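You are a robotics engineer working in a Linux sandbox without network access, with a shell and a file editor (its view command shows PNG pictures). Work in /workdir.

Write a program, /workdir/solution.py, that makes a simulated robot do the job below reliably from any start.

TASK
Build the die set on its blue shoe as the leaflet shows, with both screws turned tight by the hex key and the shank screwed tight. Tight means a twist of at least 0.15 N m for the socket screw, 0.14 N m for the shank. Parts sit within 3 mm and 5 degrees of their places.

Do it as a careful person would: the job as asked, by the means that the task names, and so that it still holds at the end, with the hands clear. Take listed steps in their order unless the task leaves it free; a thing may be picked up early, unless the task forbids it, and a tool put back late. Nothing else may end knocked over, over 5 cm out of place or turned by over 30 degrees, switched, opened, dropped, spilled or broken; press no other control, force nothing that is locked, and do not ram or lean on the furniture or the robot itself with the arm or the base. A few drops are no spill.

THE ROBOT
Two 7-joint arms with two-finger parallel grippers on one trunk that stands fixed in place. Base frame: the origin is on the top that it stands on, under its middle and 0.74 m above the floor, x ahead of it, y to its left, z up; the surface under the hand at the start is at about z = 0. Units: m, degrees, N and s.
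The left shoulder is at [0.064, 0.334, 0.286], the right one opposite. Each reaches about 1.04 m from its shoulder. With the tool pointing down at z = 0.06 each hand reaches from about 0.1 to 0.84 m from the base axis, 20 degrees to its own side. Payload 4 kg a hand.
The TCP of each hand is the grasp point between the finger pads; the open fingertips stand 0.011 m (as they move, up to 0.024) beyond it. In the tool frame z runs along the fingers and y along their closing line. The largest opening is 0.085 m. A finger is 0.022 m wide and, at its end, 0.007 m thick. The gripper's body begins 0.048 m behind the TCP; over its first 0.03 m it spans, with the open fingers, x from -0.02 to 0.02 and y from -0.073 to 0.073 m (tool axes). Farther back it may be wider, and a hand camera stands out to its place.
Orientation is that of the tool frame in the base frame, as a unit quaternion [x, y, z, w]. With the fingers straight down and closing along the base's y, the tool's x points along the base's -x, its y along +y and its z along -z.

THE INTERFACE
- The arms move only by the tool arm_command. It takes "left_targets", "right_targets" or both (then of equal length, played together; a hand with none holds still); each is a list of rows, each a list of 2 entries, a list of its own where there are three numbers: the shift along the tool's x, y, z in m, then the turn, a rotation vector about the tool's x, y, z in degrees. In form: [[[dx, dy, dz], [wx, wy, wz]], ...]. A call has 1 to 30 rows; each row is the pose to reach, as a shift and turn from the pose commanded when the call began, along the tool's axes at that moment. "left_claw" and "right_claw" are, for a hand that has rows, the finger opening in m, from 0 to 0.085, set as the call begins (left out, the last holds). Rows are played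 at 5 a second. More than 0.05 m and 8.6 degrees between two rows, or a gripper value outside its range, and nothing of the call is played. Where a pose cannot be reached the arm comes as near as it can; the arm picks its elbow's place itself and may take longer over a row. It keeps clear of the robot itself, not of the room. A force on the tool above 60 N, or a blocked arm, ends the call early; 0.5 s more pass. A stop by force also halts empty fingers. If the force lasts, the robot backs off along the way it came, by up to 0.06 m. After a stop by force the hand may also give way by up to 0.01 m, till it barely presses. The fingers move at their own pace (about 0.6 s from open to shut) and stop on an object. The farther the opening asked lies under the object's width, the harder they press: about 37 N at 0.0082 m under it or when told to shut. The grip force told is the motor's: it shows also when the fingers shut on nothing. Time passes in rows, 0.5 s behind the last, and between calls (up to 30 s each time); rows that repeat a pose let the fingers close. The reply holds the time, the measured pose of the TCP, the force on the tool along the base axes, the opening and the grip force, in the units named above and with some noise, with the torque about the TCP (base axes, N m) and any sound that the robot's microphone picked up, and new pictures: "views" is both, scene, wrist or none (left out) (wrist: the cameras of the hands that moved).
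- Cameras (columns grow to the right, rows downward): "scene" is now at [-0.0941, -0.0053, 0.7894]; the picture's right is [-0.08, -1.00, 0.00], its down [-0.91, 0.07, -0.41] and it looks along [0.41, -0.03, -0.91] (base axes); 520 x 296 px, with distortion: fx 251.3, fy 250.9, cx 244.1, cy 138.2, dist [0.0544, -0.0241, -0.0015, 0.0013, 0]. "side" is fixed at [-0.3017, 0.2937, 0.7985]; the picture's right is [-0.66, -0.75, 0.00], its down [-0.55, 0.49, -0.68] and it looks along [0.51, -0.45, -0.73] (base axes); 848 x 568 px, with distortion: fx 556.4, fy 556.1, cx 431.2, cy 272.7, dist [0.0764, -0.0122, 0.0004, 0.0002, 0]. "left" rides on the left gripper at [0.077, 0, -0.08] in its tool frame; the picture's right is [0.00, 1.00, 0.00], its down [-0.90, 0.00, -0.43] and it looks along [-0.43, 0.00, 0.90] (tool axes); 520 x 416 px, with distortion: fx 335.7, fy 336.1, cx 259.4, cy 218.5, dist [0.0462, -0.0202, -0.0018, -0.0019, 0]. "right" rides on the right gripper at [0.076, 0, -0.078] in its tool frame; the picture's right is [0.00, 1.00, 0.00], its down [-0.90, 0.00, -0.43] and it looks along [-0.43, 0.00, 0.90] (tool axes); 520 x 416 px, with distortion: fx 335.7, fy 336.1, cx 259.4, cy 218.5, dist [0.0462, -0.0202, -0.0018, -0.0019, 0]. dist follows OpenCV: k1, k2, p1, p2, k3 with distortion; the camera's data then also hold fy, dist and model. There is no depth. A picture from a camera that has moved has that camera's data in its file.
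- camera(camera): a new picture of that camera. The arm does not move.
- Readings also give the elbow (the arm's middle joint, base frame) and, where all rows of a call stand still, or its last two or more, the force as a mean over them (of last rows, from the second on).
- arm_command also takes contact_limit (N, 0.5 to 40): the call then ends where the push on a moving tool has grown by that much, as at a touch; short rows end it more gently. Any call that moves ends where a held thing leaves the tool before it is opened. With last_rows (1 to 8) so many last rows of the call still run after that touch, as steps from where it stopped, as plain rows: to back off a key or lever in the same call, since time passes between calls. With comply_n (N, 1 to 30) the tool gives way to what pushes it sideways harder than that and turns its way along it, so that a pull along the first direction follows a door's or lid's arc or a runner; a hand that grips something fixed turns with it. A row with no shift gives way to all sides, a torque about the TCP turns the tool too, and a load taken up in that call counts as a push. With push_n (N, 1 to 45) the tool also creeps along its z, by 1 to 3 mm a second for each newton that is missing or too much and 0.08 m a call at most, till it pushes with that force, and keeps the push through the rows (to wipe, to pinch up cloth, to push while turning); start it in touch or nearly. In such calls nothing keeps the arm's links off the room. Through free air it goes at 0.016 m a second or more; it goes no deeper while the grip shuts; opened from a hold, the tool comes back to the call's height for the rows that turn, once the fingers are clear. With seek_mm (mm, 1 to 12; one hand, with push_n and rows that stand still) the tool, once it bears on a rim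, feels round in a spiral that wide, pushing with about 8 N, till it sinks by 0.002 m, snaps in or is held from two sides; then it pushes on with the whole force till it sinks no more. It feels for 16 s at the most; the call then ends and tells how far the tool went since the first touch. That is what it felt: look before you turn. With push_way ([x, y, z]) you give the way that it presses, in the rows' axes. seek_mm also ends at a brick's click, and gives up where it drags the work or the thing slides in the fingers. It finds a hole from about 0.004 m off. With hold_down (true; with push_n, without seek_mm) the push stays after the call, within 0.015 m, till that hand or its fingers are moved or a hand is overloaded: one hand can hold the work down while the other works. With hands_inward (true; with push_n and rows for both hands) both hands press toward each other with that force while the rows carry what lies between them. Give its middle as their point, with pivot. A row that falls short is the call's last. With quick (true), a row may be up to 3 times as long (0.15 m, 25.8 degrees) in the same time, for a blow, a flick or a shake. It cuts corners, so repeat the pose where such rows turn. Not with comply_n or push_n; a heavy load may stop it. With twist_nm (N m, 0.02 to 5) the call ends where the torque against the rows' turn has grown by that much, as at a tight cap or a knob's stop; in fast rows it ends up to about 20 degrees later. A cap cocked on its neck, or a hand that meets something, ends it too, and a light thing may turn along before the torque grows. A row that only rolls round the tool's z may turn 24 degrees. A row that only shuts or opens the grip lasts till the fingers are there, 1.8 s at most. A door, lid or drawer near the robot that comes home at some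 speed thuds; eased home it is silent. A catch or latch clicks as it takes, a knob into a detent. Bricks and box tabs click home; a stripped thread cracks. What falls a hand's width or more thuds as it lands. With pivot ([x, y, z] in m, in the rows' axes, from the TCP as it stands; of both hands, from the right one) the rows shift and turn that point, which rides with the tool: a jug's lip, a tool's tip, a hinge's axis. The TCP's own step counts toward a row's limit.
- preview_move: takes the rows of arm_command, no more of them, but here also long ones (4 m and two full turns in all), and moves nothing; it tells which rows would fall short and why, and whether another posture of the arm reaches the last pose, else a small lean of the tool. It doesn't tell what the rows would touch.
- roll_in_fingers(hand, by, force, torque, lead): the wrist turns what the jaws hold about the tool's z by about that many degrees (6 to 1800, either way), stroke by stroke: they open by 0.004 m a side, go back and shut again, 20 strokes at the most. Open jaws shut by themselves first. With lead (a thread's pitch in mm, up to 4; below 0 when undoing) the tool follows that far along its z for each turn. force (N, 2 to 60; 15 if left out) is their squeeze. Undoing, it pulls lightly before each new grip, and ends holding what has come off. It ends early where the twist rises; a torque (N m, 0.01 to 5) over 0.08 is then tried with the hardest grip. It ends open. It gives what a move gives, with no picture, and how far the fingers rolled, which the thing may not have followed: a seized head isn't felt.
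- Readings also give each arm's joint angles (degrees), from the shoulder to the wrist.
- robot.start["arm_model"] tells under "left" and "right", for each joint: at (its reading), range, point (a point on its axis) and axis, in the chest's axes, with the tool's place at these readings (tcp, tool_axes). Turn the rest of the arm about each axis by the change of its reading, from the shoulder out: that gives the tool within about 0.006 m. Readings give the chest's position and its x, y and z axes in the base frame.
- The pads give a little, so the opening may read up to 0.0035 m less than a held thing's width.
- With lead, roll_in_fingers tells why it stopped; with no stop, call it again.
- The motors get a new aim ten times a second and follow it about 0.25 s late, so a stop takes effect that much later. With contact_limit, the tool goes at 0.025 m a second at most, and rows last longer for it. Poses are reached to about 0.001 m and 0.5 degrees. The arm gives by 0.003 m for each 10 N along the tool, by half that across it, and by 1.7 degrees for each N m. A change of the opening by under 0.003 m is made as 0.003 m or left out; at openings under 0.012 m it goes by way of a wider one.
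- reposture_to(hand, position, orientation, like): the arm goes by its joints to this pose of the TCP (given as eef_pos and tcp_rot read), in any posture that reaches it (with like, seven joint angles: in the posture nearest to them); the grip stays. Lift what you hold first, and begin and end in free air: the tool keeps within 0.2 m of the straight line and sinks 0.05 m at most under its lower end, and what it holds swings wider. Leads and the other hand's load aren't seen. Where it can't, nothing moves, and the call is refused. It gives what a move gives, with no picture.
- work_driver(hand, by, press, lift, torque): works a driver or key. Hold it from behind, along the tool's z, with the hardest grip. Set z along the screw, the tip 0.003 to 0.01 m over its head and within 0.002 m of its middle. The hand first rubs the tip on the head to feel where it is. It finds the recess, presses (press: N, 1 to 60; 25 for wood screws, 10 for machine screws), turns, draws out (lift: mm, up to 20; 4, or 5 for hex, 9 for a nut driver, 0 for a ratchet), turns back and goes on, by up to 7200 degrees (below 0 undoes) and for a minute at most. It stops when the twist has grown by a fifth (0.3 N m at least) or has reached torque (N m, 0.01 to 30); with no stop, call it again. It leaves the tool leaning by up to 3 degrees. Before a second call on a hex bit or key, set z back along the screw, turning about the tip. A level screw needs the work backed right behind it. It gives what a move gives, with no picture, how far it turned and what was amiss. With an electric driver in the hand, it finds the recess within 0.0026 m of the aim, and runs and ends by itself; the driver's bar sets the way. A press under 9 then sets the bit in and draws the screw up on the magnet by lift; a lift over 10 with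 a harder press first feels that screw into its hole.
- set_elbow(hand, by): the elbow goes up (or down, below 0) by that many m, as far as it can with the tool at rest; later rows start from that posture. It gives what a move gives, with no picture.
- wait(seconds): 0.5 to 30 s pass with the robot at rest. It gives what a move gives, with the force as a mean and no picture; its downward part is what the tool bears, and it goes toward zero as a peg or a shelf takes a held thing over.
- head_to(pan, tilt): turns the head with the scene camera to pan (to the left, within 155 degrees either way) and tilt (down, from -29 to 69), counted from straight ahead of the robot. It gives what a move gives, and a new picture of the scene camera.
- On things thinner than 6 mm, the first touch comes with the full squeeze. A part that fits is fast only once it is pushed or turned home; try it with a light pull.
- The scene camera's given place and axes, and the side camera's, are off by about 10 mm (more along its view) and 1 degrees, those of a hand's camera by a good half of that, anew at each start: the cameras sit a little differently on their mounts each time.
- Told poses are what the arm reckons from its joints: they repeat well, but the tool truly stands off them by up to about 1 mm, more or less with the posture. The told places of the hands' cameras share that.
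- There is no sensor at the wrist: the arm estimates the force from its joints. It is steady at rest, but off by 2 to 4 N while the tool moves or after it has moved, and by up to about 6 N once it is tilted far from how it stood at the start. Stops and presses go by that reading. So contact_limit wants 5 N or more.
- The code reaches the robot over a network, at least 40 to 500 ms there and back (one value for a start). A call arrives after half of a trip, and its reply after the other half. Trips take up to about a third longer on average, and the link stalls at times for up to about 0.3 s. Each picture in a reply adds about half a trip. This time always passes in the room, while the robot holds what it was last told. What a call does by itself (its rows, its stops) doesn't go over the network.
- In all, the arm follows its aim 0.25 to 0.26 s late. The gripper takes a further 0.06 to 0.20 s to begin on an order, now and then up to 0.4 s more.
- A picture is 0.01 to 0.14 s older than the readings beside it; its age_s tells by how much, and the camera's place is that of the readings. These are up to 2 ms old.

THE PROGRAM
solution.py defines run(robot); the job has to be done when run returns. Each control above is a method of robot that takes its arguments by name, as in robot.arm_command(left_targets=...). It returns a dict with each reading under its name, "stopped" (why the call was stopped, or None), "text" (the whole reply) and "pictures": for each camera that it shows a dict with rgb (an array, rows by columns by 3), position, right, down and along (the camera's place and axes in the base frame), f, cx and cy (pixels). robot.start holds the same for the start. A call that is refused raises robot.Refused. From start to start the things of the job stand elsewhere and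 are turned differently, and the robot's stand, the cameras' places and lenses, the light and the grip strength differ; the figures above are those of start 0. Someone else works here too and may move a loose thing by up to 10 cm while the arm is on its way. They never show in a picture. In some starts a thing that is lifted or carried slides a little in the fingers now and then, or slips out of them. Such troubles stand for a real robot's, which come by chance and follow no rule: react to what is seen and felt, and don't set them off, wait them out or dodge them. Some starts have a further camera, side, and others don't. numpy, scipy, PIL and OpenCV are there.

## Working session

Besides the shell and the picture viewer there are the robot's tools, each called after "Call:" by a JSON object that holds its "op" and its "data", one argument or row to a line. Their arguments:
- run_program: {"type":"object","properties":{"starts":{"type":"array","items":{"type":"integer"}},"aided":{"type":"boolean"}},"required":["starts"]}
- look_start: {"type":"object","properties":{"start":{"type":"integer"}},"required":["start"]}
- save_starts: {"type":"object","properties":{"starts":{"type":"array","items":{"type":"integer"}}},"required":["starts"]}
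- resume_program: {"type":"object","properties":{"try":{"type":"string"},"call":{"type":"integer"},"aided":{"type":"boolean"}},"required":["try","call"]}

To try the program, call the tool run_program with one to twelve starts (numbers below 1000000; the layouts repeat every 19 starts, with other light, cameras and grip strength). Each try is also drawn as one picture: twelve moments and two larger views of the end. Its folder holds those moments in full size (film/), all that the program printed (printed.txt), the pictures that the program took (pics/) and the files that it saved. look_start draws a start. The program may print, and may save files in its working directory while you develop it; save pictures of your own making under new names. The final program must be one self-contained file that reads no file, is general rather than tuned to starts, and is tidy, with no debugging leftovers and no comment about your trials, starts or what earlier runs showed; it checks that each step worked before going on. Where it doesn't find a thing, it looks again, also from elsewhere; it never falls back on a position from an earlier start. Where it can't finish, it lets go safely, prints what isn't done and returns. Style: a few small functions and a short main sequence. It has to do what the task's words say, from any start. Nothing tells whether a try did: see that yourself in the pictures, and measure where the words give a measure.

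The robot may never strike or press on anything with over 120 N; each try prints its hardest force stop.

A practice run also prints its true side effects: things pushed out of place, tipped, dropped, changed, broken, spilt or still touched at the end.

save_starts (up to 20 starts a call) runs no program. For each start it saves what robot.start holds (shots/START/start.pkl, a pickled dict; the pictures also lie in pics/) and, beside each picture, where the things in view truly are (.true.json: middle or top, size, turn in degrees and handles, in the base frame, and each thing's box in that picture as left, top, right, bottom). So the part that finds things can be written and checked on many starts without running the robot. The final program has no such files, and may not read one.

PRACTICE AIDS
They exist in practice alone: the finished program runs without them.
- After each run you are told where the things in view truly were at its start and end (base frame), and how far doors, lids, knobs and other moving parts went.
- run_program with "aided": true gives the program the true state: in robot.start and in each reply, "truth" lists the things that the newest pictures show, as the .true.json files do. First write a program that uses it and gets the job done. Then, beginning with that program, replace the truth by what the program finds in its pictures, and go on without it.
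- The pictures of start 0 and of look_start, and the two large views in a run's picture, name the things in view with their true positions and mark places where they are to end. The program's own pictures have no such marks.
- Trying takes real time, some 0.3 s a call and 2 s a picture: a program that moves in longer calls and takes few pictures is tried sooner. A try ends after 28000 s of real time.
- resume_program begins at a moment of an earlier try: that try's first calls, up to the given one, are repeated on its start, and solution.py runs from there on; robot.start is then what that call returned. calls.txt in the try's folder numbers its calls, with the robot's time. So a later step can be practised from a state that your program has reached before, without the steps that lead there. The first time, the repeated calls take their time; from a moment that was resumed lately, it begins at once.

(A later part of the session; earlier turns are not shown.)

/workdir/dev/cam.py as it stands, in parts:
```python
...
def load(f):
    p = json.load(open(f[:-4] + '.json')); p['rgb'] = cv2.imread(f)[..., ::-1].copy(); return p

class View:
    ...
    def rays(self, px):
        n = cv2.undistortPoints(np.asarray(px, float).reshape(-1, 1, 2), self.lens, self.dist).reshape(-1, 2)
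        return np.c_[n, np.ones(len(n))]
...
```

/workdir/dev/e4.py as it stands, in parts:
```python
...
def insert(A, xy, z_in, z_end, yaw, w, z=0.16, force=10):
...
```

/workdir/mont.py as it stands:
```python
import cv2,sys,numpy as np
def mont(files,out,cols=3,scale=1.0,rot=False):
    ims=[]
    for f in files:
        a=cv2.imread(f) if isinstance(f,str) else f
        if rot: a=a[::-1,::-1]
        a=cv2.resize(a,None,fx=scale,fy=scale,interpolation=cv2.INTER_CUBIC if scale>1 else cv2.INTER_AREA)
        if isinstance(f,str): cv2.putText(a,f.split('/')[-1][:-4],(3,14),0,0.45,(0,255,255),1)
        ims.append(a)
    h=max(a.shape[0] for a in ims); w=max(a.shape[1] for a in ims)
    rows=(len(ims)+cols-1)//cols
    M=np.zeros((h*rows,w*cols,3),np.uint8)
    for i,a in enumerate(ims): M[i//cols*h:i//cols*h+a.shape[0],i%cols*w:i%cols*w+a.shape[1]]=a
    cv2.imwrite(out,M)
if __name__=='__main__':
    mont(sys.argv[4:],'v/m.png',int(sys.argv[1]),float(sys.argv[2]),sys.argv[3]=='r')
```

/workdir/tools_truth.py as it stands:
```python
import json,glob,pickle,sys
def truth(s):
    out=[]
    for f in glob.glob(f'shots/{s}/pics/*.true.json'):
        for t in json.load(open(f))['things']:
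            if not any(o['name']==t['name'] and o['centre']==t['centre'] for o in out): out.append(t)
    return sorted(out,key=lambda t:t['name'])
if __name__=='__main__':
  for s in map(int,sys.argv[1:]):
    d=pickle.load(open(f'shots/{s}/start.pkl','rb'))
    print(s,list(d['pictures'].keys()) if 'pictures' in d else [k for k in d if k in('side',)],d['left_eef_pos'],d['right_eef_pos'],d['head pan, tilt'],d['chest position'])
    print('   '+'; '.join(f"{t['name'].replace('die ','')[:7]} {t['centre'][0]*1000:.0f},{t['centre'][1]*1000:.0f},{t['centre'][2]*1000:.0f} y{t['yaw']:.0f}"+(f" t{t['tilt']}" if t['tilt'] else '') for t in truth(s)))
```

View /workdir/start0/pics/000_side.png

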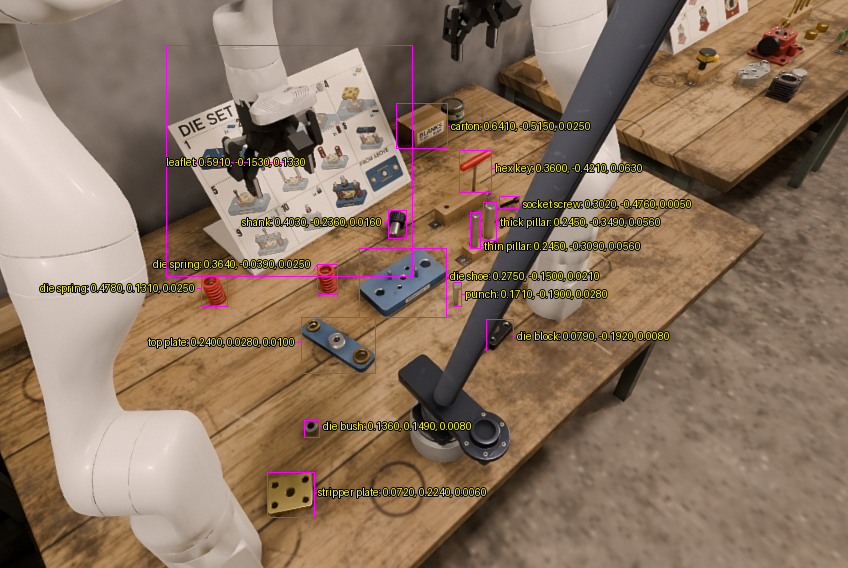

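```bash
cd /workdir; python3 tools_truth.py $(seq 0 18); ls runs/007_start14 runs/007_start14/pics
```

```text
0 ['scene', 'right', 'left', 'side'] [0.3762, -0.0065, 0.2694] [0.4414, -0.4833, 0.2993] [-4.6, 65.7] [-0.0, -0.0002, 0.2858]
   carton 641,-515,25 y-89; block 79,-192,8 y99; bush 136,149,8 y154; shoe 275,-150,21 y-90; spring 478,131,25 y-79; spring 364,-39,25 y-108; hex key 360,-421,63 y-90; leaflet 591,-153,133 y-86; punch 171,-190,28 y-22; shank 403,-236,16 y128 t106; socket  198,-371,5 y-64 t86; socket  302,-476,5 y0 t86; strippe 72,224,6 y-122; thick p 245,-349,56 y-90; thin pi 245,-309,56 y-90; top pla 240,28,10 y-167
1 ['scene', 'right', 'left', 'side'] [0.4315, 0.3302, 0.2984] [0.4589, -0.0338, 0.2467] [14.4, 66.6] [-0.0, 0.0001, 0.2857]
   block 422,130,8 y126; bush 365,68,8 y-43; shoe 230,53,21 y-135; spring 485,229,25 y-168; spring 161,257,25 y140; hex key 98,-199,63 y-135; leaflet 411,-228,133 y-139; punch 326,31,28 y-5; shank 210,-169,16 y-1 t106; socket  83,-118,5 y155 t86; socket  -33,-125,5 y131 t86; strippe 287,373,6 y-54; thick p 68,-66,56 y-135; thin pi 96,-38,56 y-135; tool oi 805,111,100 y-138; top pla 359,215,10 y-136
2 ['scene', 'right', 'left', 'side'] [0.5422, 0.0298, 0.3477] [0.4336, -0.3932, 0.2742] [29.8, 61.4] [0.0, -0.0, 0.2859]
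   carton 691,-365,25 y-89; block 453,23,8 y-36; bush 200,-97,8 y77; spring 289,140,25 y-159; spring 450,113,25 y84; hex key 410,-271,63 y-90; leaflet 654,-24,133 y-92; paste t 691,-472,23 y-93; punch 212,-54,28 y124; shank 443,-92,16 y-24 t106; socket  195,-228,5 y174 t86; socket  222,-174,5 y-8 t86; strippe 121,-27,6 y-52; thick p 295,-199,56 y-90; thin pi 295,-159,56 y-90; top pla 240,284,10 y-83
3 ['scene', 'right', 'left', 'side'] [0.5429, 0.0085, 0.3369] [0.4944, -0.436, 0.2695] [-1.1, 68.1] [0.0001, -0.0002, 0.2858]
   carton 691,-415,25 y-89; block 163,-105,8 y-176; bush 165,58,8 y-171; spring 311,94,25 y-112; spring 471,-108,25 y28; hex key 410,-321,63 y-90; leaflet 647,5,133 y-86; paste t 691,-522,23 y-93; punch 352,-206,28 y-129; shank 488,-194,16 y-107 t106; socket  166,-213,5 y117 t86; socket  198,-286,5 y-123 t86; strippe 296,291,6 y-139; thick p 295,-249,56 y-90; thin pi 295,-209,56 y-90; top pla 429,61,10 y-87
4 ['scene', 'right', 'left', 'side'] [0.4435, 0.1189, 0.3091] [0.4447, -0.3122, 0.2673] [21.1, 66.3] [0.0001, 0.0, 0.2858]
   carton 691,-365,25 y-89; block 235,316,8 y-128; bush 206,-13,8 y-71; shoe 325,0,21 y-90; spring 57,76,25 y-131; spring 266,234,25 y-163; hex key 410,-271,63 y-90; leaflet 633,27,133 y-89; punch 250,-147,7 y-68 t86; shank 429,-61,16 y173 t106; socket  351,-248,5 y6 t86; socket  263,-245,5 y-16 t86; strippe 351,245,6 y-168; thick p 295,-199,56 y-90; thin pi 295,-159,56 y-90; top pla 457,262,10 y-100
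5 ['scene', 'right', 'left', 'side'] [0.4408, 0.1309, 0.3468] [0.4833, -0.2478, 0.2496] [-0.9, 64.6] [-0.0, -0.0001, 0.2857]
   carton 691,-365,25 y-89; block 306,382,8 y59; bush 261,191,8 y71; shoe 325,0,21 y-90; spring 282,309,25 y98; spring 287,132,25 y-15; hex key 410,-271,63 y-90; leaflet 654,-34,133 y-87; punch 356,-178,28 y43; shank 422,-21,16 y-19 t106; socket  432,-366,5 y54 t86; socket  335,-232,5 y-57 t86; strippe 99,19,6 y-164; thick p 295,-199,56 y-90; thin pi 295,-159,56 y-90; top pla 514,306,10 y129
6 ['scene', 'right', 'left', 'side'] [0.424, 0.1783, 0.2982] [0.4981, -0.2175, 0.2508] [1.4, 62.4] [0.0001, -0.0002, 0.2859]
   carton 691,-365,25 y-89; block 264,298,8 y22; bush 206,185,8 y5; shoe 325,0,21 y-90; spring 206,115,25 y-36; spring 483,182,25 y147; hex key 410,-271,63 y-90; leaflet 631,-16,133 y-86; punch 329,-170,28 y141; shank 455,-176,18 y174 t91; socket  228,-169,5 y88 t86; socket  148,-262,5 y122 t86; strippe 349,202,6 y39; thick p 295,-199,56 y-90; thin pi 295,-159,56 y-90; top pla 438,68,10 y98
7 ['scene', 'right', 'left', 'side'] [0.5422, -0.038, 0.296] [0.4847, -0.5514, 0.2738] [2.6, 62.9] [-0.0, 0.0, 0.2858]
   carton 691,-465,25 y-89; block 362,285,8 y71; bush 210,-88,8 y81; spring 500,-23,25 y-76; spring 187,162,25 y-41; hex key 410,-371,63 y-90; leaflet 645,-121,133 y-93; paste t 691,-572,23 y-93; punch 416,-51,28 y94; shank 426,-165,16 y134 t106; socket  351,-394,5 y-101 t86; socket  182,-304,5 y83 t86; strippe 474,176,6 y129; thick p 295,-299,56 y-90; thin pi 295,-259,56 y-90; top pla 343,111,10 y-66
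8 ['scene', 'right', 'left', 'side'] [0.4255, 0.4605, 0.2536] [0.3761, 0.0158, 0.264] [5.1, 61.0] [0.0001, -0.0001, 0.2858]
   block 243,231,8 y74; bush 248,363,8 y-46; shoe 325,100,21 y-90; spring 481,116,25 y48; spring 187,299,25 y5; hex key 410,-171,63 y-90; leaflet 652,28,133 y-85; punch 429,33,28 y91; shank 450,-13,16 y-171 t106; socket  202,-58,5 y155 t86; socket  206,-224,5 y163 t86; strippe 527,308,6 y60; thick p 295,-99,56 y-90; thin pi 295,-59,56 y-90; tool oi 691,548,100 y-93; top pla 357,306,10 y103
9 ['scene', 'right', 'left', 'side'] [0.3735, -0.0471, 0.2653] [0.3878, -0.4924, 0.3195] [7.9, 55.8] [-0.0, -0.0001, 0.2857]
   block 226,253,8 y129; bush 306,-178,8 y-106; shoe 275,-50,21 y-90; spring 464,-194,25 y24; spring 282,138,25 y46; hex key 360,-321,63 y-90; leaflet 609,6,133 y-91; paste t 641,-522,23 y-93; punch 400,-140,28 y35; shank 463,-59,16 y51 t106; socket  276,-351,5 y-21 t86; socket  178,-181,5 y-158 t86; strippe 399,69,6 y10; thick p 245,-249,56 y-90; thin pi 245,-209,56 y-90; top pla 407,287,10 y54
10 ['scene', 'right', 'left', 'side'] [0.4043, 0.2174, 0.3174] [0.4425, -0.1258, 0.2718] [27.6, 58.9] [-0.0001, -0.0001, 0.2857]
   carton 691,-315,25 y-89; block 464,124,8 y-145; bush 393,263,8 y157; shoe 325,50,21 y-90; spring 446,219,25 y174; spring 438,324,25 y-168; hex key 410,-221,63 y-90; leaflet 636,140,133 y-92; punch 163,-119,28 y-120; shank 488,-125,16 y-16 t106; socket  347,-213,5 y-51 t86; socket  228,-177,5 y53 t86; strippe 316,191,6 y-176; thick p 295,-149,56 y-90; thin pi 295,-109,56 y-90; top pla 382,441,10 y-105
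11 ['scene', 'right', 'left', 'side'] [0.4954, 0.224, 0.2929] [0.4971, -0.2198, 0.2793] [7.5, 62.7] [0.0, 0.0, 0.2859]
   carton 691,-265,25 y-89; block 221,124,8 y29; bush 251,3,8 y-64; shoe 325,100,21 y-90; spring 136,403,25 y127; spring 305,234,25 y-23; hex key 410,-171,63 y-90; leaflet 649,27,133 y-97; punch 393,199,28 y55; shank 472,1,16 y111 t106; socket  185,-218,5 y-2 t86; socket  214,-114,5 y86 t86; strippe 319,320,6 y-71; thick p 295,-99,56 y-90; thin pi 295,-59,56 y-90; top pla 447,356,10 y-55
12 ['scene', 'right', 'left', 'side'] [0.4556, 0.0639, 0.2596] [0.4399, -0.3192, 0.2495] [-6.0, 62.6] [0.0, 0.0001, 0.2858]
   carton 691,-465,25 y-89; block 181,-82,8 y-152; bush 218,228,8 y-39; shoe 325,-100,21 y-90; spring 396,20,25 y12; spring 418,-71,25 y-106; hex key 410,-371,63 y-90; leaflet 654,-121,133 y-92; punch 435,103,28 y-140; shank 437,-141,16 y-48 t106; socket  319,-204,5 y-129 t86; socket  233,-228,5 y97 t86; strippe 303,267,6 y148; thick p 295,-299,56 y-90; thin pi 295,-259,56 y-90; top pla 269,121,10 y6
13 ['scene', 'right', 'left', 'side'] [0.4488, 0.3049, 0.3183] [0.4438, -0.1217, 0.2438] [26.6, 64.6] [0.0001, -0.0, 0.2858]
   block 287,275,8 y-70; bush 444,94,8 y-110; shoe 325,50,21 y-90; spring 108,192,25 y-129; spring 438,386,25 y-80; hex key 410,-221,63 y-90; leaflet 646,36,133 y-91; punch 506,-81,28 y-137; shank 469,-17,16 y-103 t106; socket  354,-101,5 y-37 t86; socket  190,-117,5 y165 t86; strippe 428,172,6 y-113; thick p 295,-149,56 y-90; thin pi 295,-109,56 y-90; tool oi 691,498,100 y-93; top pla 524,401,10 y-93
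14 ['scene', 'right', 'left', 'side'] [0.3734, -0.0472, 0.2633] [0.4884, -0.5737, 0.2616] [-11.7, 64.3] [-0.0001, 0.0, 0.2858]
   block 143,-147,8 y53; bush 180,-79,8 y-118; shoe 275,-50,21 y-90; spring 317,64,25 y165; spring 387,44,25 y-42; hex key 360,-321,63 y-90; leaflet 595,-63,133 y-91; paste t 641,-522,23 y-93; punch 369,-52,28 y-79; shank 393,-152,16 y-165 t106; socket  167,-408,5 y172 t86; socket  305,-214,5 y11 t86; strippe 390,220,6 y-19; thick p 245,-249,56 y-90; thin pi 245,-209,56 y-90; top pla 203,94,10 y176
15 ['scene', 'right', 'left', 'side'] [0.5363, 0.0879, 0.2534] [0.5478, -0.3671, 0.2615] [-3.4, 65.0] [-0.0, 0.0, 0.2859]
   carton 691,-465,25 y-89; block 195,13,8 y139; bush 278,246,8 y167; spring 377,19,25 y163; spring 301,153,25 y-171; hex key 410,-371,63 y-90; leaflet 653,-20,133 y-87; punch 406,-207,28 y-58; shank 432,-102,16 y-134 t106; socket  176,-242,5 y103 t86; socket  160,-324,5 y-92 t86; strippe 122,202,6 y-106; thick p 295,-299,56 y-90; thin pi 295,-259,56 y-90; tool oi 691,348,100 y-93; top pla 406,240,10 y95
16 ['scene', 'right', 'left', 'side'] [0.4197, 0.1862, 0.296] [0.493, -0.2307, 0.2993] [16.0, 66.5] [0.0001, 0.0001, 0.2859]
   carton 691,-365,25 y-89; block 165,238,8 y-77; bush 179,-47,8 y130; shoe 325,0,21 y-90; spring 343,-118,25 y118; spring 170,320,25 y-37; hex key 410,-271,63 y-90; leaflet 627,-43,133 y-91; punch 188,-288,28 y113; shank 474,84,16 y-11 t106; socket  237,-159,5 y86 t86; socket  338,-251,5 y-39 t86; strippe 461,353,6 y160; thick p 295,-199,56 y-90; thin pi 295,-159,56 y-90; top pla 378,197,10 y-167
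17 ['scene', 'right', 'left', 'side'] [0.4136, 0.2011, 0.2909] [0.436, -0.1457, 0.2999] [13.8, 67.3] [-0.0, 0.0001, 0.2858]
   carton 641,-315,25 y-89; block 109,88,8 y86; bush 460,245,8 y36; shoe 275,50,21 y-90; spring 297,-98,25 y139; spring 193,281,25 y-174; hex key 360,-221,63 y-90; leaflet 611,26,133 y-94; punch 431,4,28 y56; shank 441,-61,16 y-35 t106; socket  263,-271,5 y19 t86; socket  88,-219,5 y-174 t86; strippe 186,181,6 y-156; thick p 245,-149,56 y-90; thin pi 245,-109,56 y-90; top pla 323,452,10 y149
18 ['scene', 'right', 'left', 'side'] [0.5069, 0.1969, 0.2706] [0.441, -0.1314, 0.2797] [1.7, 65.3] [0.0, -0.0002, 0.2859]
   block 384,-69,8 y54; bush 446,249,8 y-116; shoe 275,50,21 y-90; spring 115,187,25 y-35; spring 383,107,25 y54; hex key 360,-221,63 y-90; leaflet 604,33,133 y-87; punch 287,-109,28 y132; shank 406,8,16 y-15 t106; socket  434,-227,5 y-17 t86; socket  163,-225,5 y94 t86; strippe 318,199,6 y-114; thick p 245,-149,56 y-90; thin pi 245,-109,56 y-90; tool oi 641,498,100 y-93; top pla 329,407,10 y-100
runs/007_start14:
calls.txt
film
film.png
log.pkl
log.txt
pics
printed.txt
solution.py

runs/007_start14/pics:
000_left.json
000_left.png
000_right.json
000_right.png
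000_scene.json
000_scene.png
000_side.json
000_side.png
009_left.json
009_left.png
013_left.json
013_left.png
017_left.json
017_left.png
020_left.json
020_left.png
023_left.json
023_left.png
025_left.json
025_left.png
028_left.json
028_left.png
034_right.json
034_right.png
038_right.json
038_right.png
042_right.json
042_right.png
045_right.json
045_right.png
048_right.json
048_right.png
050_right.json
050_right.png
053_right.json
053_right.png
056_scene.json
056_scene.png
```

```bash
cd /workdir; cat > solution.py <<'EOF'
def run(robot):
    for pan, tilt in ((-45, 12), (0, 12), (60, 12), (-110, 20), (130, 25)):
        robot.head_to(pan=pan, tilt=tilt)
EOF
```

```text
(no output)
```

Call:
{"op": "run_program", "data": {
  "starts": [1,0,20,8]
}}

```text
start 1: the program ran to its end; ended at 12 s after 5 calls; force stops 0; side effects: none; picture: runs/008_start1/film.png
truly, at the start (base frame, m): thin pillar middle [0.096, -0.038, 0.056], turned -135.0 degrees; thick pillar middle [0.068, -0.066, 0.056], turned -135.0 degrees; die block middle [0.422, 0.13, 0.008], turned 126.0 degrees; die bush middle [0.365, 0.068, 0.008], turned -43.0 degrees; stripper plate middle [0.287, 0.373, 0.006], turned -54.0 degrees; die spring middle [0.485, 0.229, 0.025], turned -168.0 degrees; die spring middle [0.161, 0.257, 0.025], turned 140.0 degrees; top plate middle [0.359, 0.215, 0.01], turned -136.0 degrees; punch middle [0.326, 0.031, 0.028], turned -5.0 degrees; socket screw middle [0.083, -0.118, 0.005], turned 155.0 degrees; socket screw middle [-0.033, -0.125, 0.005], turned 131.0 degrees; shank middle [0.21, -0.169, 0.016], turned -1.0 degrees; leaflet middle [0.411, -0.228, 0.133], turned -139.0 degrees; die shoe middle [0.23, 0.053, 0.021], turned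 -135.0 degrees; tool oil spray can middle [0.805, 0.111, 0.1], turned -138.0 degrees; hex key middle [0.098, -0.199, 0.063], turned -135.0 degrees
truly, at the end (base frame, m): thin pillar middle [0.096, -0.038, 0.056], turned -135.0 degrees; thick pillar middle [0.068, -0.066, 0.056], turned -135.0 degrees; die block middle [0.422, 0.13, 0.008], turned 126.0 degrees; die bush middle [0.365, 0.068, 0.008], turned -43.0 degrees; stripper plate middle [0.287, 0.373, 0.006], turned -54.0 degrees; die spring middle [0.485, 0.229, 0.025], turned -168.0 degrees; die spring middle [0.161, 0.257, 0.025], turned 140.0 degrees; top plate middle [0.359, 0.215, 0.01], turned -136.0 degrees; punch middle [0.326, 0.031, 0.028], turned -5.0 degrees; socket screw middle [0.083, -0.118, 0.005], turned 155.0 degrees; socket screw middle [-0.033, -0.125, 0.005], turned 131.0 degrees; shank middle [0.21, -0.169, 0.016], turned -1.0 degrees; leaflet middle [0.411, -0.228, 0.133], turned -139.0 degrees; die shoe middle [0.23, 0.053, 0.021], turned -135.0 degrees; tool oil spray can middle [0.805, 0.111, 0.1], turned -138.0 degrees; hex key middle [0.098, -0.199, 0.063], turned -135.0 degrees

start 0: the program ran to its end; ended at 15 s after 5 calls; force stops 0; side effects: none; picture: runs/008_start0/film.png
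truly, at the start (base frame, m): thin pillar middle [0.245, -0.309, 0.056], turned -90.0 degrees; thick pillar middle [0.245, -0.349, 0.056], turned -90.0 degrees; die block middle [0.079, -0.192, 0.008], turned 99.0 degrees; die bush middle [0.136, 0.149, 0.008], turned 154.0 degrees; stripper plate middle [0.072, 0.224, 0.006], turned -122.0 degrees; die spring middle [0.478, 0.131, 0.025], turned -79.0 degrees; die spring middle [0.364, -0.039, 0.025], turned -108.0 degrees; top plate middle [0.24, 0.028, 0.01], turned -167.0 degrees; punch middle [0.171, -0.19, 0.028], turned -22.0 degrees; socket screw middle [0.198, -0.371, 0.005], turned -64.0 degrees; socket screw middle [0.302, -0.476, 0.005], turned 0.0 degrees; shank middle [0.403, -0.236, 0.016], turned 128.0 degrees; hex key middle [0.36, -0.421, 0.063], turned -90.0 degrees; die shoe middle [0.275, -0.15, 0.021], turned -90.0 degrees; leaflet middle [0.591, -0.153, 0.133], turned -86.0 degrees; carton middle [0.641, -0.515, 0.025], turned -89.0 degrees
truly, at the end (base frame, m): thin pillar middle [0.245, -0.309, 0.056], turned -90.0 degrees; thick pillar middle [0.245, -0.349, 0.056], turned -90.0 degrees; die block middle [0.079, -0.192, 0.008], turned 99.0 degrees; die bush middle [0.136, 0.149, 0.008], turned 154.0 degrees; stripper plate middle [0.072, 0.224, 0.006], turned -122.0 degrees; die spring middle [0.478, 0.131, 0.025], turned -79.0 degrees; die spring middle [0.364, -0.039, 0.025], turned -108.0 degrees; top plate middle [0.24, 0.028, 0.01], turned -167.0 degrees; punch middle [0.171, -0.19, 0.028], turned -22.0 degrees; socket screw middle [0.302, -0.476, 0.005], turned 0.0 degrees; shank middle [0.403, -0.236, 0.016], turned 128.0 degrees; hex key middle [0.36, -0.421, 0.063],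 turned -90.0 degrees; die shoe middle [0.275, -0.15, 0.021], turned -90.0 degrees; leaflet middle [0.591, -0.153, 0.133], turned -86.0 degrees; carton middle [0.641, -0.515, 0.025], turned -89.0 degrees; paste tin middle [0.641, -0.622, 0.023], turned -93.0 degrees

start 20: the program ran to its end; ended at 13 s after 5 calls; force stops 0; side effects: none; picture: runs/008_start20/film.png
truly, at the start (base frame, m): thin pillar middle [0.096, -0.038, 0.056], turned -135.0 degrees; thick pillar middle [0.068, -0.066, 0.056], turned -135.0 degrees; die block middle [0.422, 0.13, 0.008], turned 126.0 degrees; die bush middle [0.365, 0.068, 0.008], turned -43.0 degrees; stripper plate middle [0.287, 0.374, 0.006], turned -54.0 degrees; die spring middle [0.485, 0.23, 0.025], turned -168.0 degrees; die spring middle [0.161, 0.257, 0.025], turned 140.0 degrees; top plate middle [0.359, 0.215, 0.01], turned -136.0 degrees; punch middle [0.326, 0.032, 0.028], turned -5.0 degrees; socket screw middle [0.083, -0.118, 0.005], turned 155.0 degrees; socket screw middle [-0.033, -0.125, 0.005], turned 131.0 degrees; shank middle [0.21, -0.169, 0.016], turned -1.0 degrees; leaflet middle [0.411, -0.228, 0.133], turned -139.0 degrees; die shoe middle [0.23, 0.053, 0.021], turned -135.0 degrees; hex key middle [0.098, -0.199, 0.063], turned -135.0 degrees; tool oil spray can middle [0.805, 0.112, 0.1], turned -138.0 degrees
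truly, at the end (base frame, m): thin pillar middle [0.096, -0.038, 0.056], turned -135.0 degrees; thick pillar middle [0.068, -0.066, 0.056], turned -135.0 degrees; die block middle [0.422, 0.13, 0.008], turned 126.0 degrees; die bush middle [0.365, 0.068, 0.008], turned -43.0 degrees; stripper plate middle [0.287, 0.374, 0.006], turned -54.0 degrees; die spring middle [0.485, 0.23, 0.025], turned -168.0 degrees; die spring middle [0.161, 0.257, 0.025], turned 140.0 degrees; top plate middle [0.359, 0.215, 0.01], turned -136.0 degrees; punch middle [0.326, 0.032, 0.028], turned -5.0 degrees; socket screw middle [0.083, -0.118, 0.005], turned 155.0 degrees; socket screw middle [-0.033, -0.125, 0.005], turned 131.0 degrees; shank middle [0.21, -0.169, 0.016], turned -1.0 degrees; leaflet middle [0.411, -0.228, 0.133], turned -139.0 degrees; die shoe middle [0.23, 0.053, 0.021], turned -135.0 degrees; hex key middle [0.098, -0.199, 0.063], turned -135.0 degrees; tool oil spray can middle [0.805, 0.112, 0.1], turned -138.0 degrees

start 8: the program ran to its end; ended at 14 s after 5 calls; force stops 0; side effects: none; picture: runs/008_start8/film.png
truly, at the start (base frame, m): thin pillar middle [0.295, -0.059, 0.056], turned -90.0 degrees; thick pillar middle [0.295, -0.099, 0.056], turned -90.0 degrees; die block middle [0.243, 0.231, 0.008], turned 74.0 degrees; die bush middle [0.248, 0.363, 0.008], turned -46.0 degrees; stripper plate middle [0.527, 0.308, 0.006], turned 60.0 degrees; die spring middle [0.481, 0.116, 0.025], turned 48.0 degrees; die spring middle [0.187, 0.299, 0.025], turned 5.0 degrees; top plate middle [0.357, 0.306, 0.01], turned 103.0 degrees; punch middle [0.429, 0.033, 0.028], turned 91.0 degrees; socket screw middle [0.202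, -0.058, 0.005], turned 155.0 degrees; socket screw middle [0.206, -0.224, 0.005], turned 163.0 degrees; shank middle [0.45, -0.013, 0.016], turned -171.0 degrees; hex key middle [0.41, -0.171, 0.063], turned -90.0 degrees; die shoe middle [0.325, 0.1, 0.021], turned -90.0 degrees; tool oil spray can middle [0.691, 0.548, 0.1], turned -93.0 degrees; leaflet middle [0.652, 0.028, 0.133], turned -85.0 degrees
truly, at the end (base frame, m): thin pillar middle [0.295, -0.059, 0.056], turned -90.0 degrees; thick pillar middle [0.295, -0.099, 0.056], turned -90.0 degrees; die block middle [0.243, 0.231, 0.008], turned 74.0 degrees; die bush middle [0.248, 0.363, 0.008], turned -46.0 degrees; stripper plate middle [0.527, 0.308, 0.006], turned 60.0 degrees; die spring middle [0.481, 0.116, 0.025], turned 48.0 degrees; die spring middle [0.187, 0.299, 0.025], turned 5.0 degrees; top plate middle [0.357, 0.306, 0.01], turned 103.0 degrees; punch middle [0.429, 0.033, 0.028], turned 91.0 degrees; socket screw middle [0.202, -0.058, 0.005], turned 155.0 degrees; socket screw middle [0.206, -0.224, 0.005], turned 163.0 degrees; shank middle [0.45, -0.013, 0.016], turned -171.0 degrees; hex key middle [0.41, -0.171, 0.063], turned -90.0 degrees; die shoe middle [0.325, 0.1, 0.021], turned -90.0 degrees; tool oil spray can middle [0.691, 0.548, 0.1], turned -93.0 degrees; leaflet middle [0.652, 0.028, 0.133], turned -85.0 degrees
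```

```bash
cd /workdir; python3 mont.py 3 0.9 n runs/008_start1/pics/00[1245]_scene.png runs/008_start20/pics/001_scene.png runs/008_start0/pics/00[2345]_scene.png runs/008_start8/pics/00[234]_scene.png
```

```text
(no output)
```

View /workdir/v/m.png

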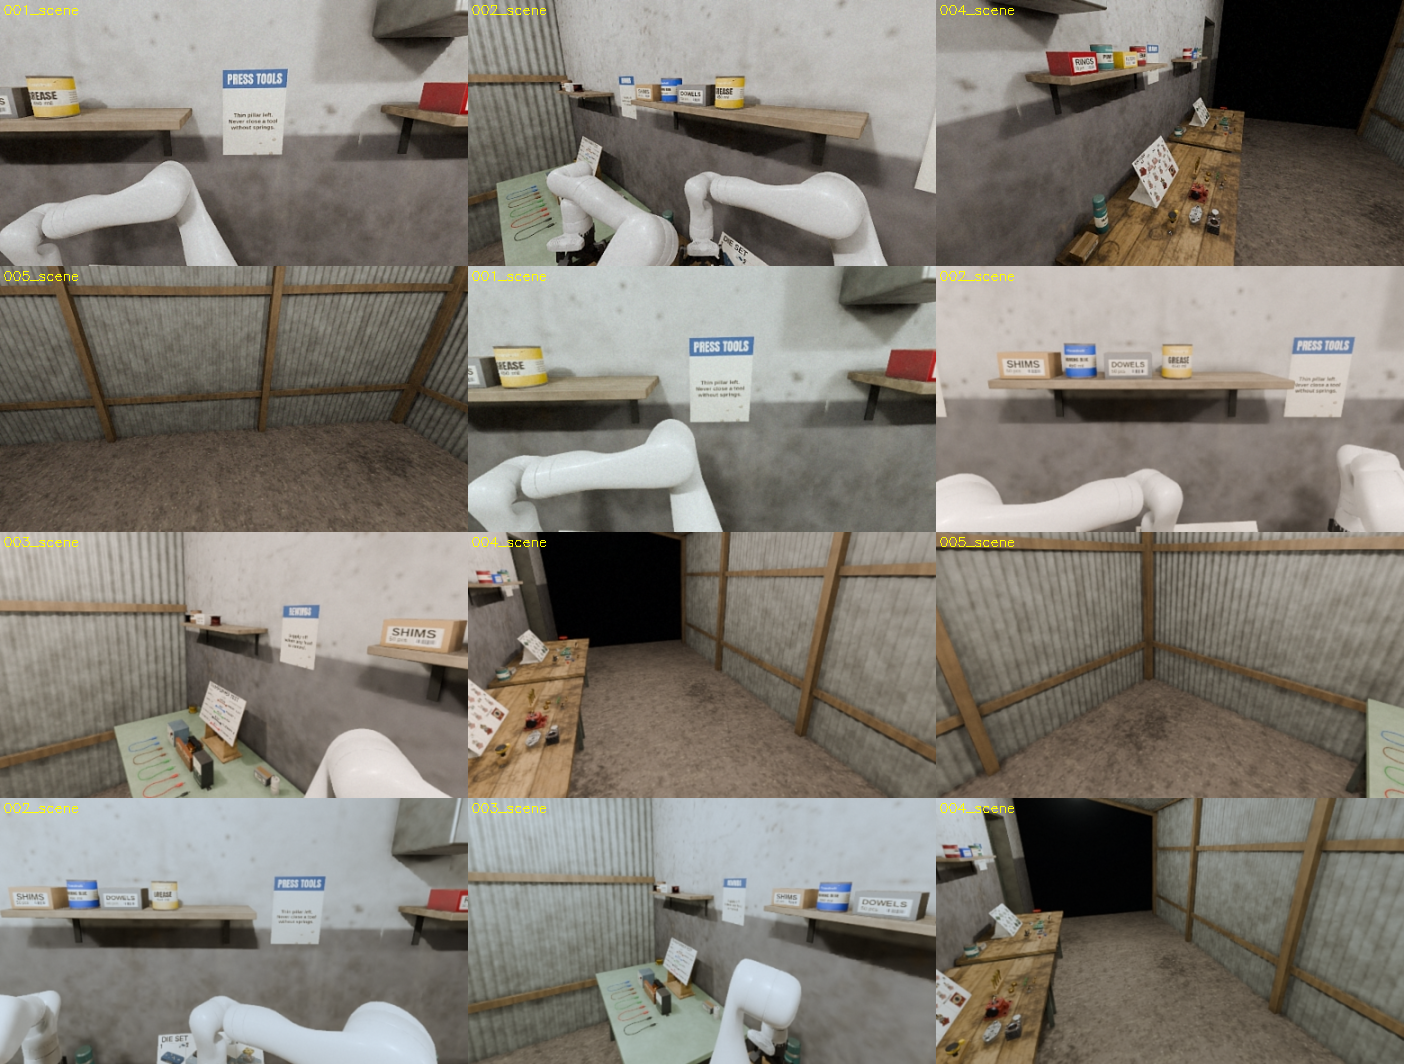

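```bash
cd /workdir; python3 - <<'EOF'
import cv2, numpy as np
a=cv2.imread('runs/008_start20/pics/001_scene.png')[90:200,100:330]
b=cv2.imread('runs/008_start8/pics/002_scene.png')[90:200,150:380]
c=cv2.imread('runs/008_start0/pics/002_scene.png')[90:200,20:250]
cv2.imwrite('v/m.png',cv2.resize(np.vstack([a,b,c]),None,fx=3,fy=3,interpolation=cv2.INTER_CUBIC))
EOF
cat shots/0/pics/000_scene.true.json | python3 -c "
import json,sys
for t in json.load(sys.stdin)['things']:
    if t['name'] in('leaflet','shank','hex key','socket screw','punch'): print(t)"
```

```text
{'name': 'punch', 'centre': [0.171, -0.19, 0.028], 'size': [0.016, 0.016, 0.056], 'yaw': -22.0, 'tilt': 0, 'foot_top_z': [0.0, 0.056], 'box': [290, 154, 298, 164]}
{'name': 'socket screw', 'centre': [0.198, -0.371, 0.005], 'size': [0.013, 0.013, 0.046], 'yaw': -64.0, 'tilt': 86, 'foot_top_z': [-0.004, 0.015], 'box': [341, 144, 350, 158]}
{'name': 'socket screw', 'centre': [0.302, -0.476, 0.005], 'size': [0.013, 0.013, 0.046], 'yaw': 0.0, 'tilt': 86, 'foot_top_z': [-0.004, 0.015], 'box': [361, 119, 376, 123]}
{'name': 'shank', 'centre': [0.403, -0.236, 0.016], 'size': [0.035, 0.035, 0.052], 'yaw': 128.0, 'tilt': 106, 'foot_top_z': [-0.008, 0.04], 'box': [288, 91, 303, 107]}
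{'name': 'hex key', 'centre': [0.36, -0.421, 0.063], 'size': [0.084, 0.017, 0.116], 'yaw': -90.0, 'tilt': 0, 'foot_top_z': [0.005, 0.122], 'box': [348, 86, 375, 105]}
{'name': 'leaflet', 'centre': [0.591, -0.153, 0.133], 'size': [0.42, 0.193, 0.265], 'yaw': -86.0, 'tilt': 0, 'foot_top_z': [0.0, 0.265], 'box': [202, -18, 337, 89]}
```

View /workdir/v/m.png

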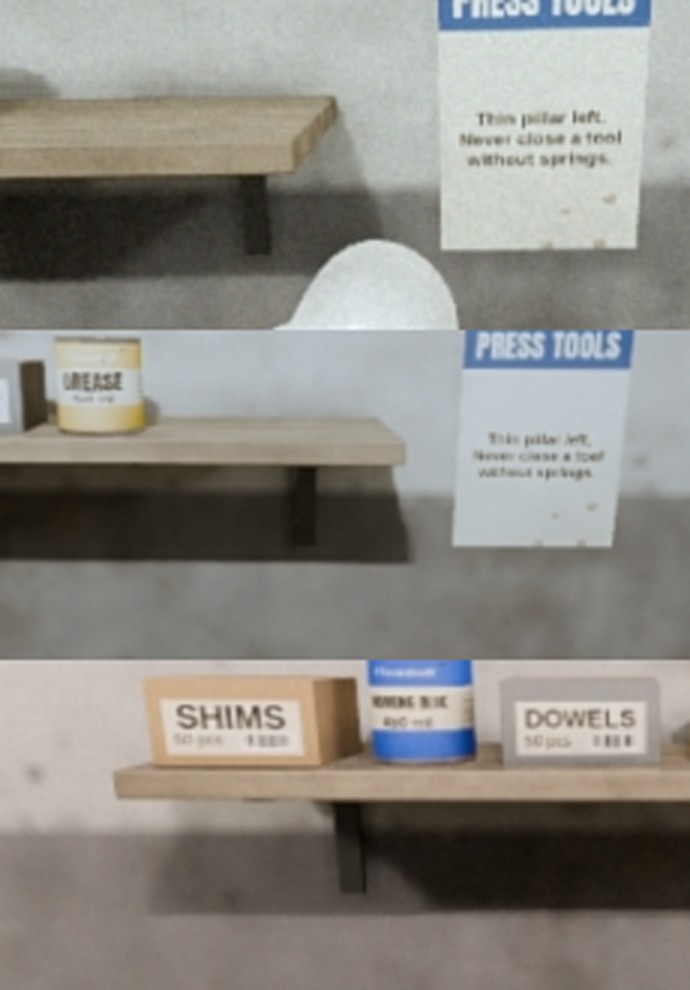

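```bash
cd /workdir; python3 - <<'EOF'
import sys; sys.path.insert(0,'dev')
from cam import *
def ray(f,px):
    v=View(load(f)); d=v.rays([px])[0]@v.rot.T; return v.pos,d
for f,S,yaw,back,front,low in (('runs/008_start20/pics/001_scene.png',(0.23,0.053),-45,(100+335/3,90+97/3),(100+293/3,90+143/3),(100+295/3,90+173/3)),('runs/008_start8/pics/002_scene.png',(0.325,0.1),0,(150+380/3,90+(419-330)/3),(150+403/3,90+(443-330)/3),(150+403/3,90+(464-330)/3))):
    n=np.array([np.cos(np.radians(yaw)),np.sin(np.radians(yaw)),0]); S=np.array([*S,0]); t=np.cross(n,[0,0,1])
    o,d=ray(f,back); p=o+d*(0.48-(o-S)@n)/(d@n); print('back',(p-S)@t,p[2])
    o,d=ray(f,front); q=o+d*(p[2]-o[2])/d[2]; print('front',(q-S)@t,(q-S)@n)
    o,d=ray(f,low); r=o+d*((q-o)@n)/(d@n); print('low z',r[2])
EOF
```

```text
back 0.21765746694345958 0.7945202230130366
front 0.22411494788105496 0.26126165491942643
low z 0.7746843746564536
back 0.22058331789757368 0.7645272131058379
front 0.21838609228528671 0.2980184229116661
low z 0.7433210302154074
```

```bash
cd /workdir; python3 - <<'EOF'
import pickle
d=pickle.load(open('shots/0/start.pkl','rb'))
print(d['arm_model']['left']['range'], d['arm_model']['right']['range'])
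print({k:(v if k!='rgb' else v.shape) for k,v in d['pictures']['left'].items()})
EOF
python3 mont.py 3 0.9 n runs/007_start14/pics/0{09,13,17,20,23,34,38,42,45}_*.png
```

```text
[[-175.0, 175.0], [-126.0, 126.0], [-175.0, 175.0], [2.0, 145.0], [-175.0, 175.0], [-117.0, 117.0], [-175.0, 175.0]] [[-175.0, 175.0], [-126.0, 126.0], [-175.0, 175.0], [2.0, 145.0], [-175.0, 175.0], [-117.0, 117.0], [-175.0, 175.0]]
{'position': array([ 0.2994, -0.0064,  0.3491]), 'right': array([0.e+00, 1.e+00, 9.e-04]), 'down': array([ 9.025e-01, -4.000e-04,  4.307e-01]), 'along': array([ 4.307e-01,  8.000e-04, -9.025e-01]), 'f': 335.7, 'cx': 259.4, 'cy': 218.5, 'fy': 336.1, 'dist': array([ 0.0462, -0.0202, -0.0018, -0.0019,  0.    ]), 'model': 'radial', 'age_s': 0.04, 'rgb': (416, 520, 3)}
```

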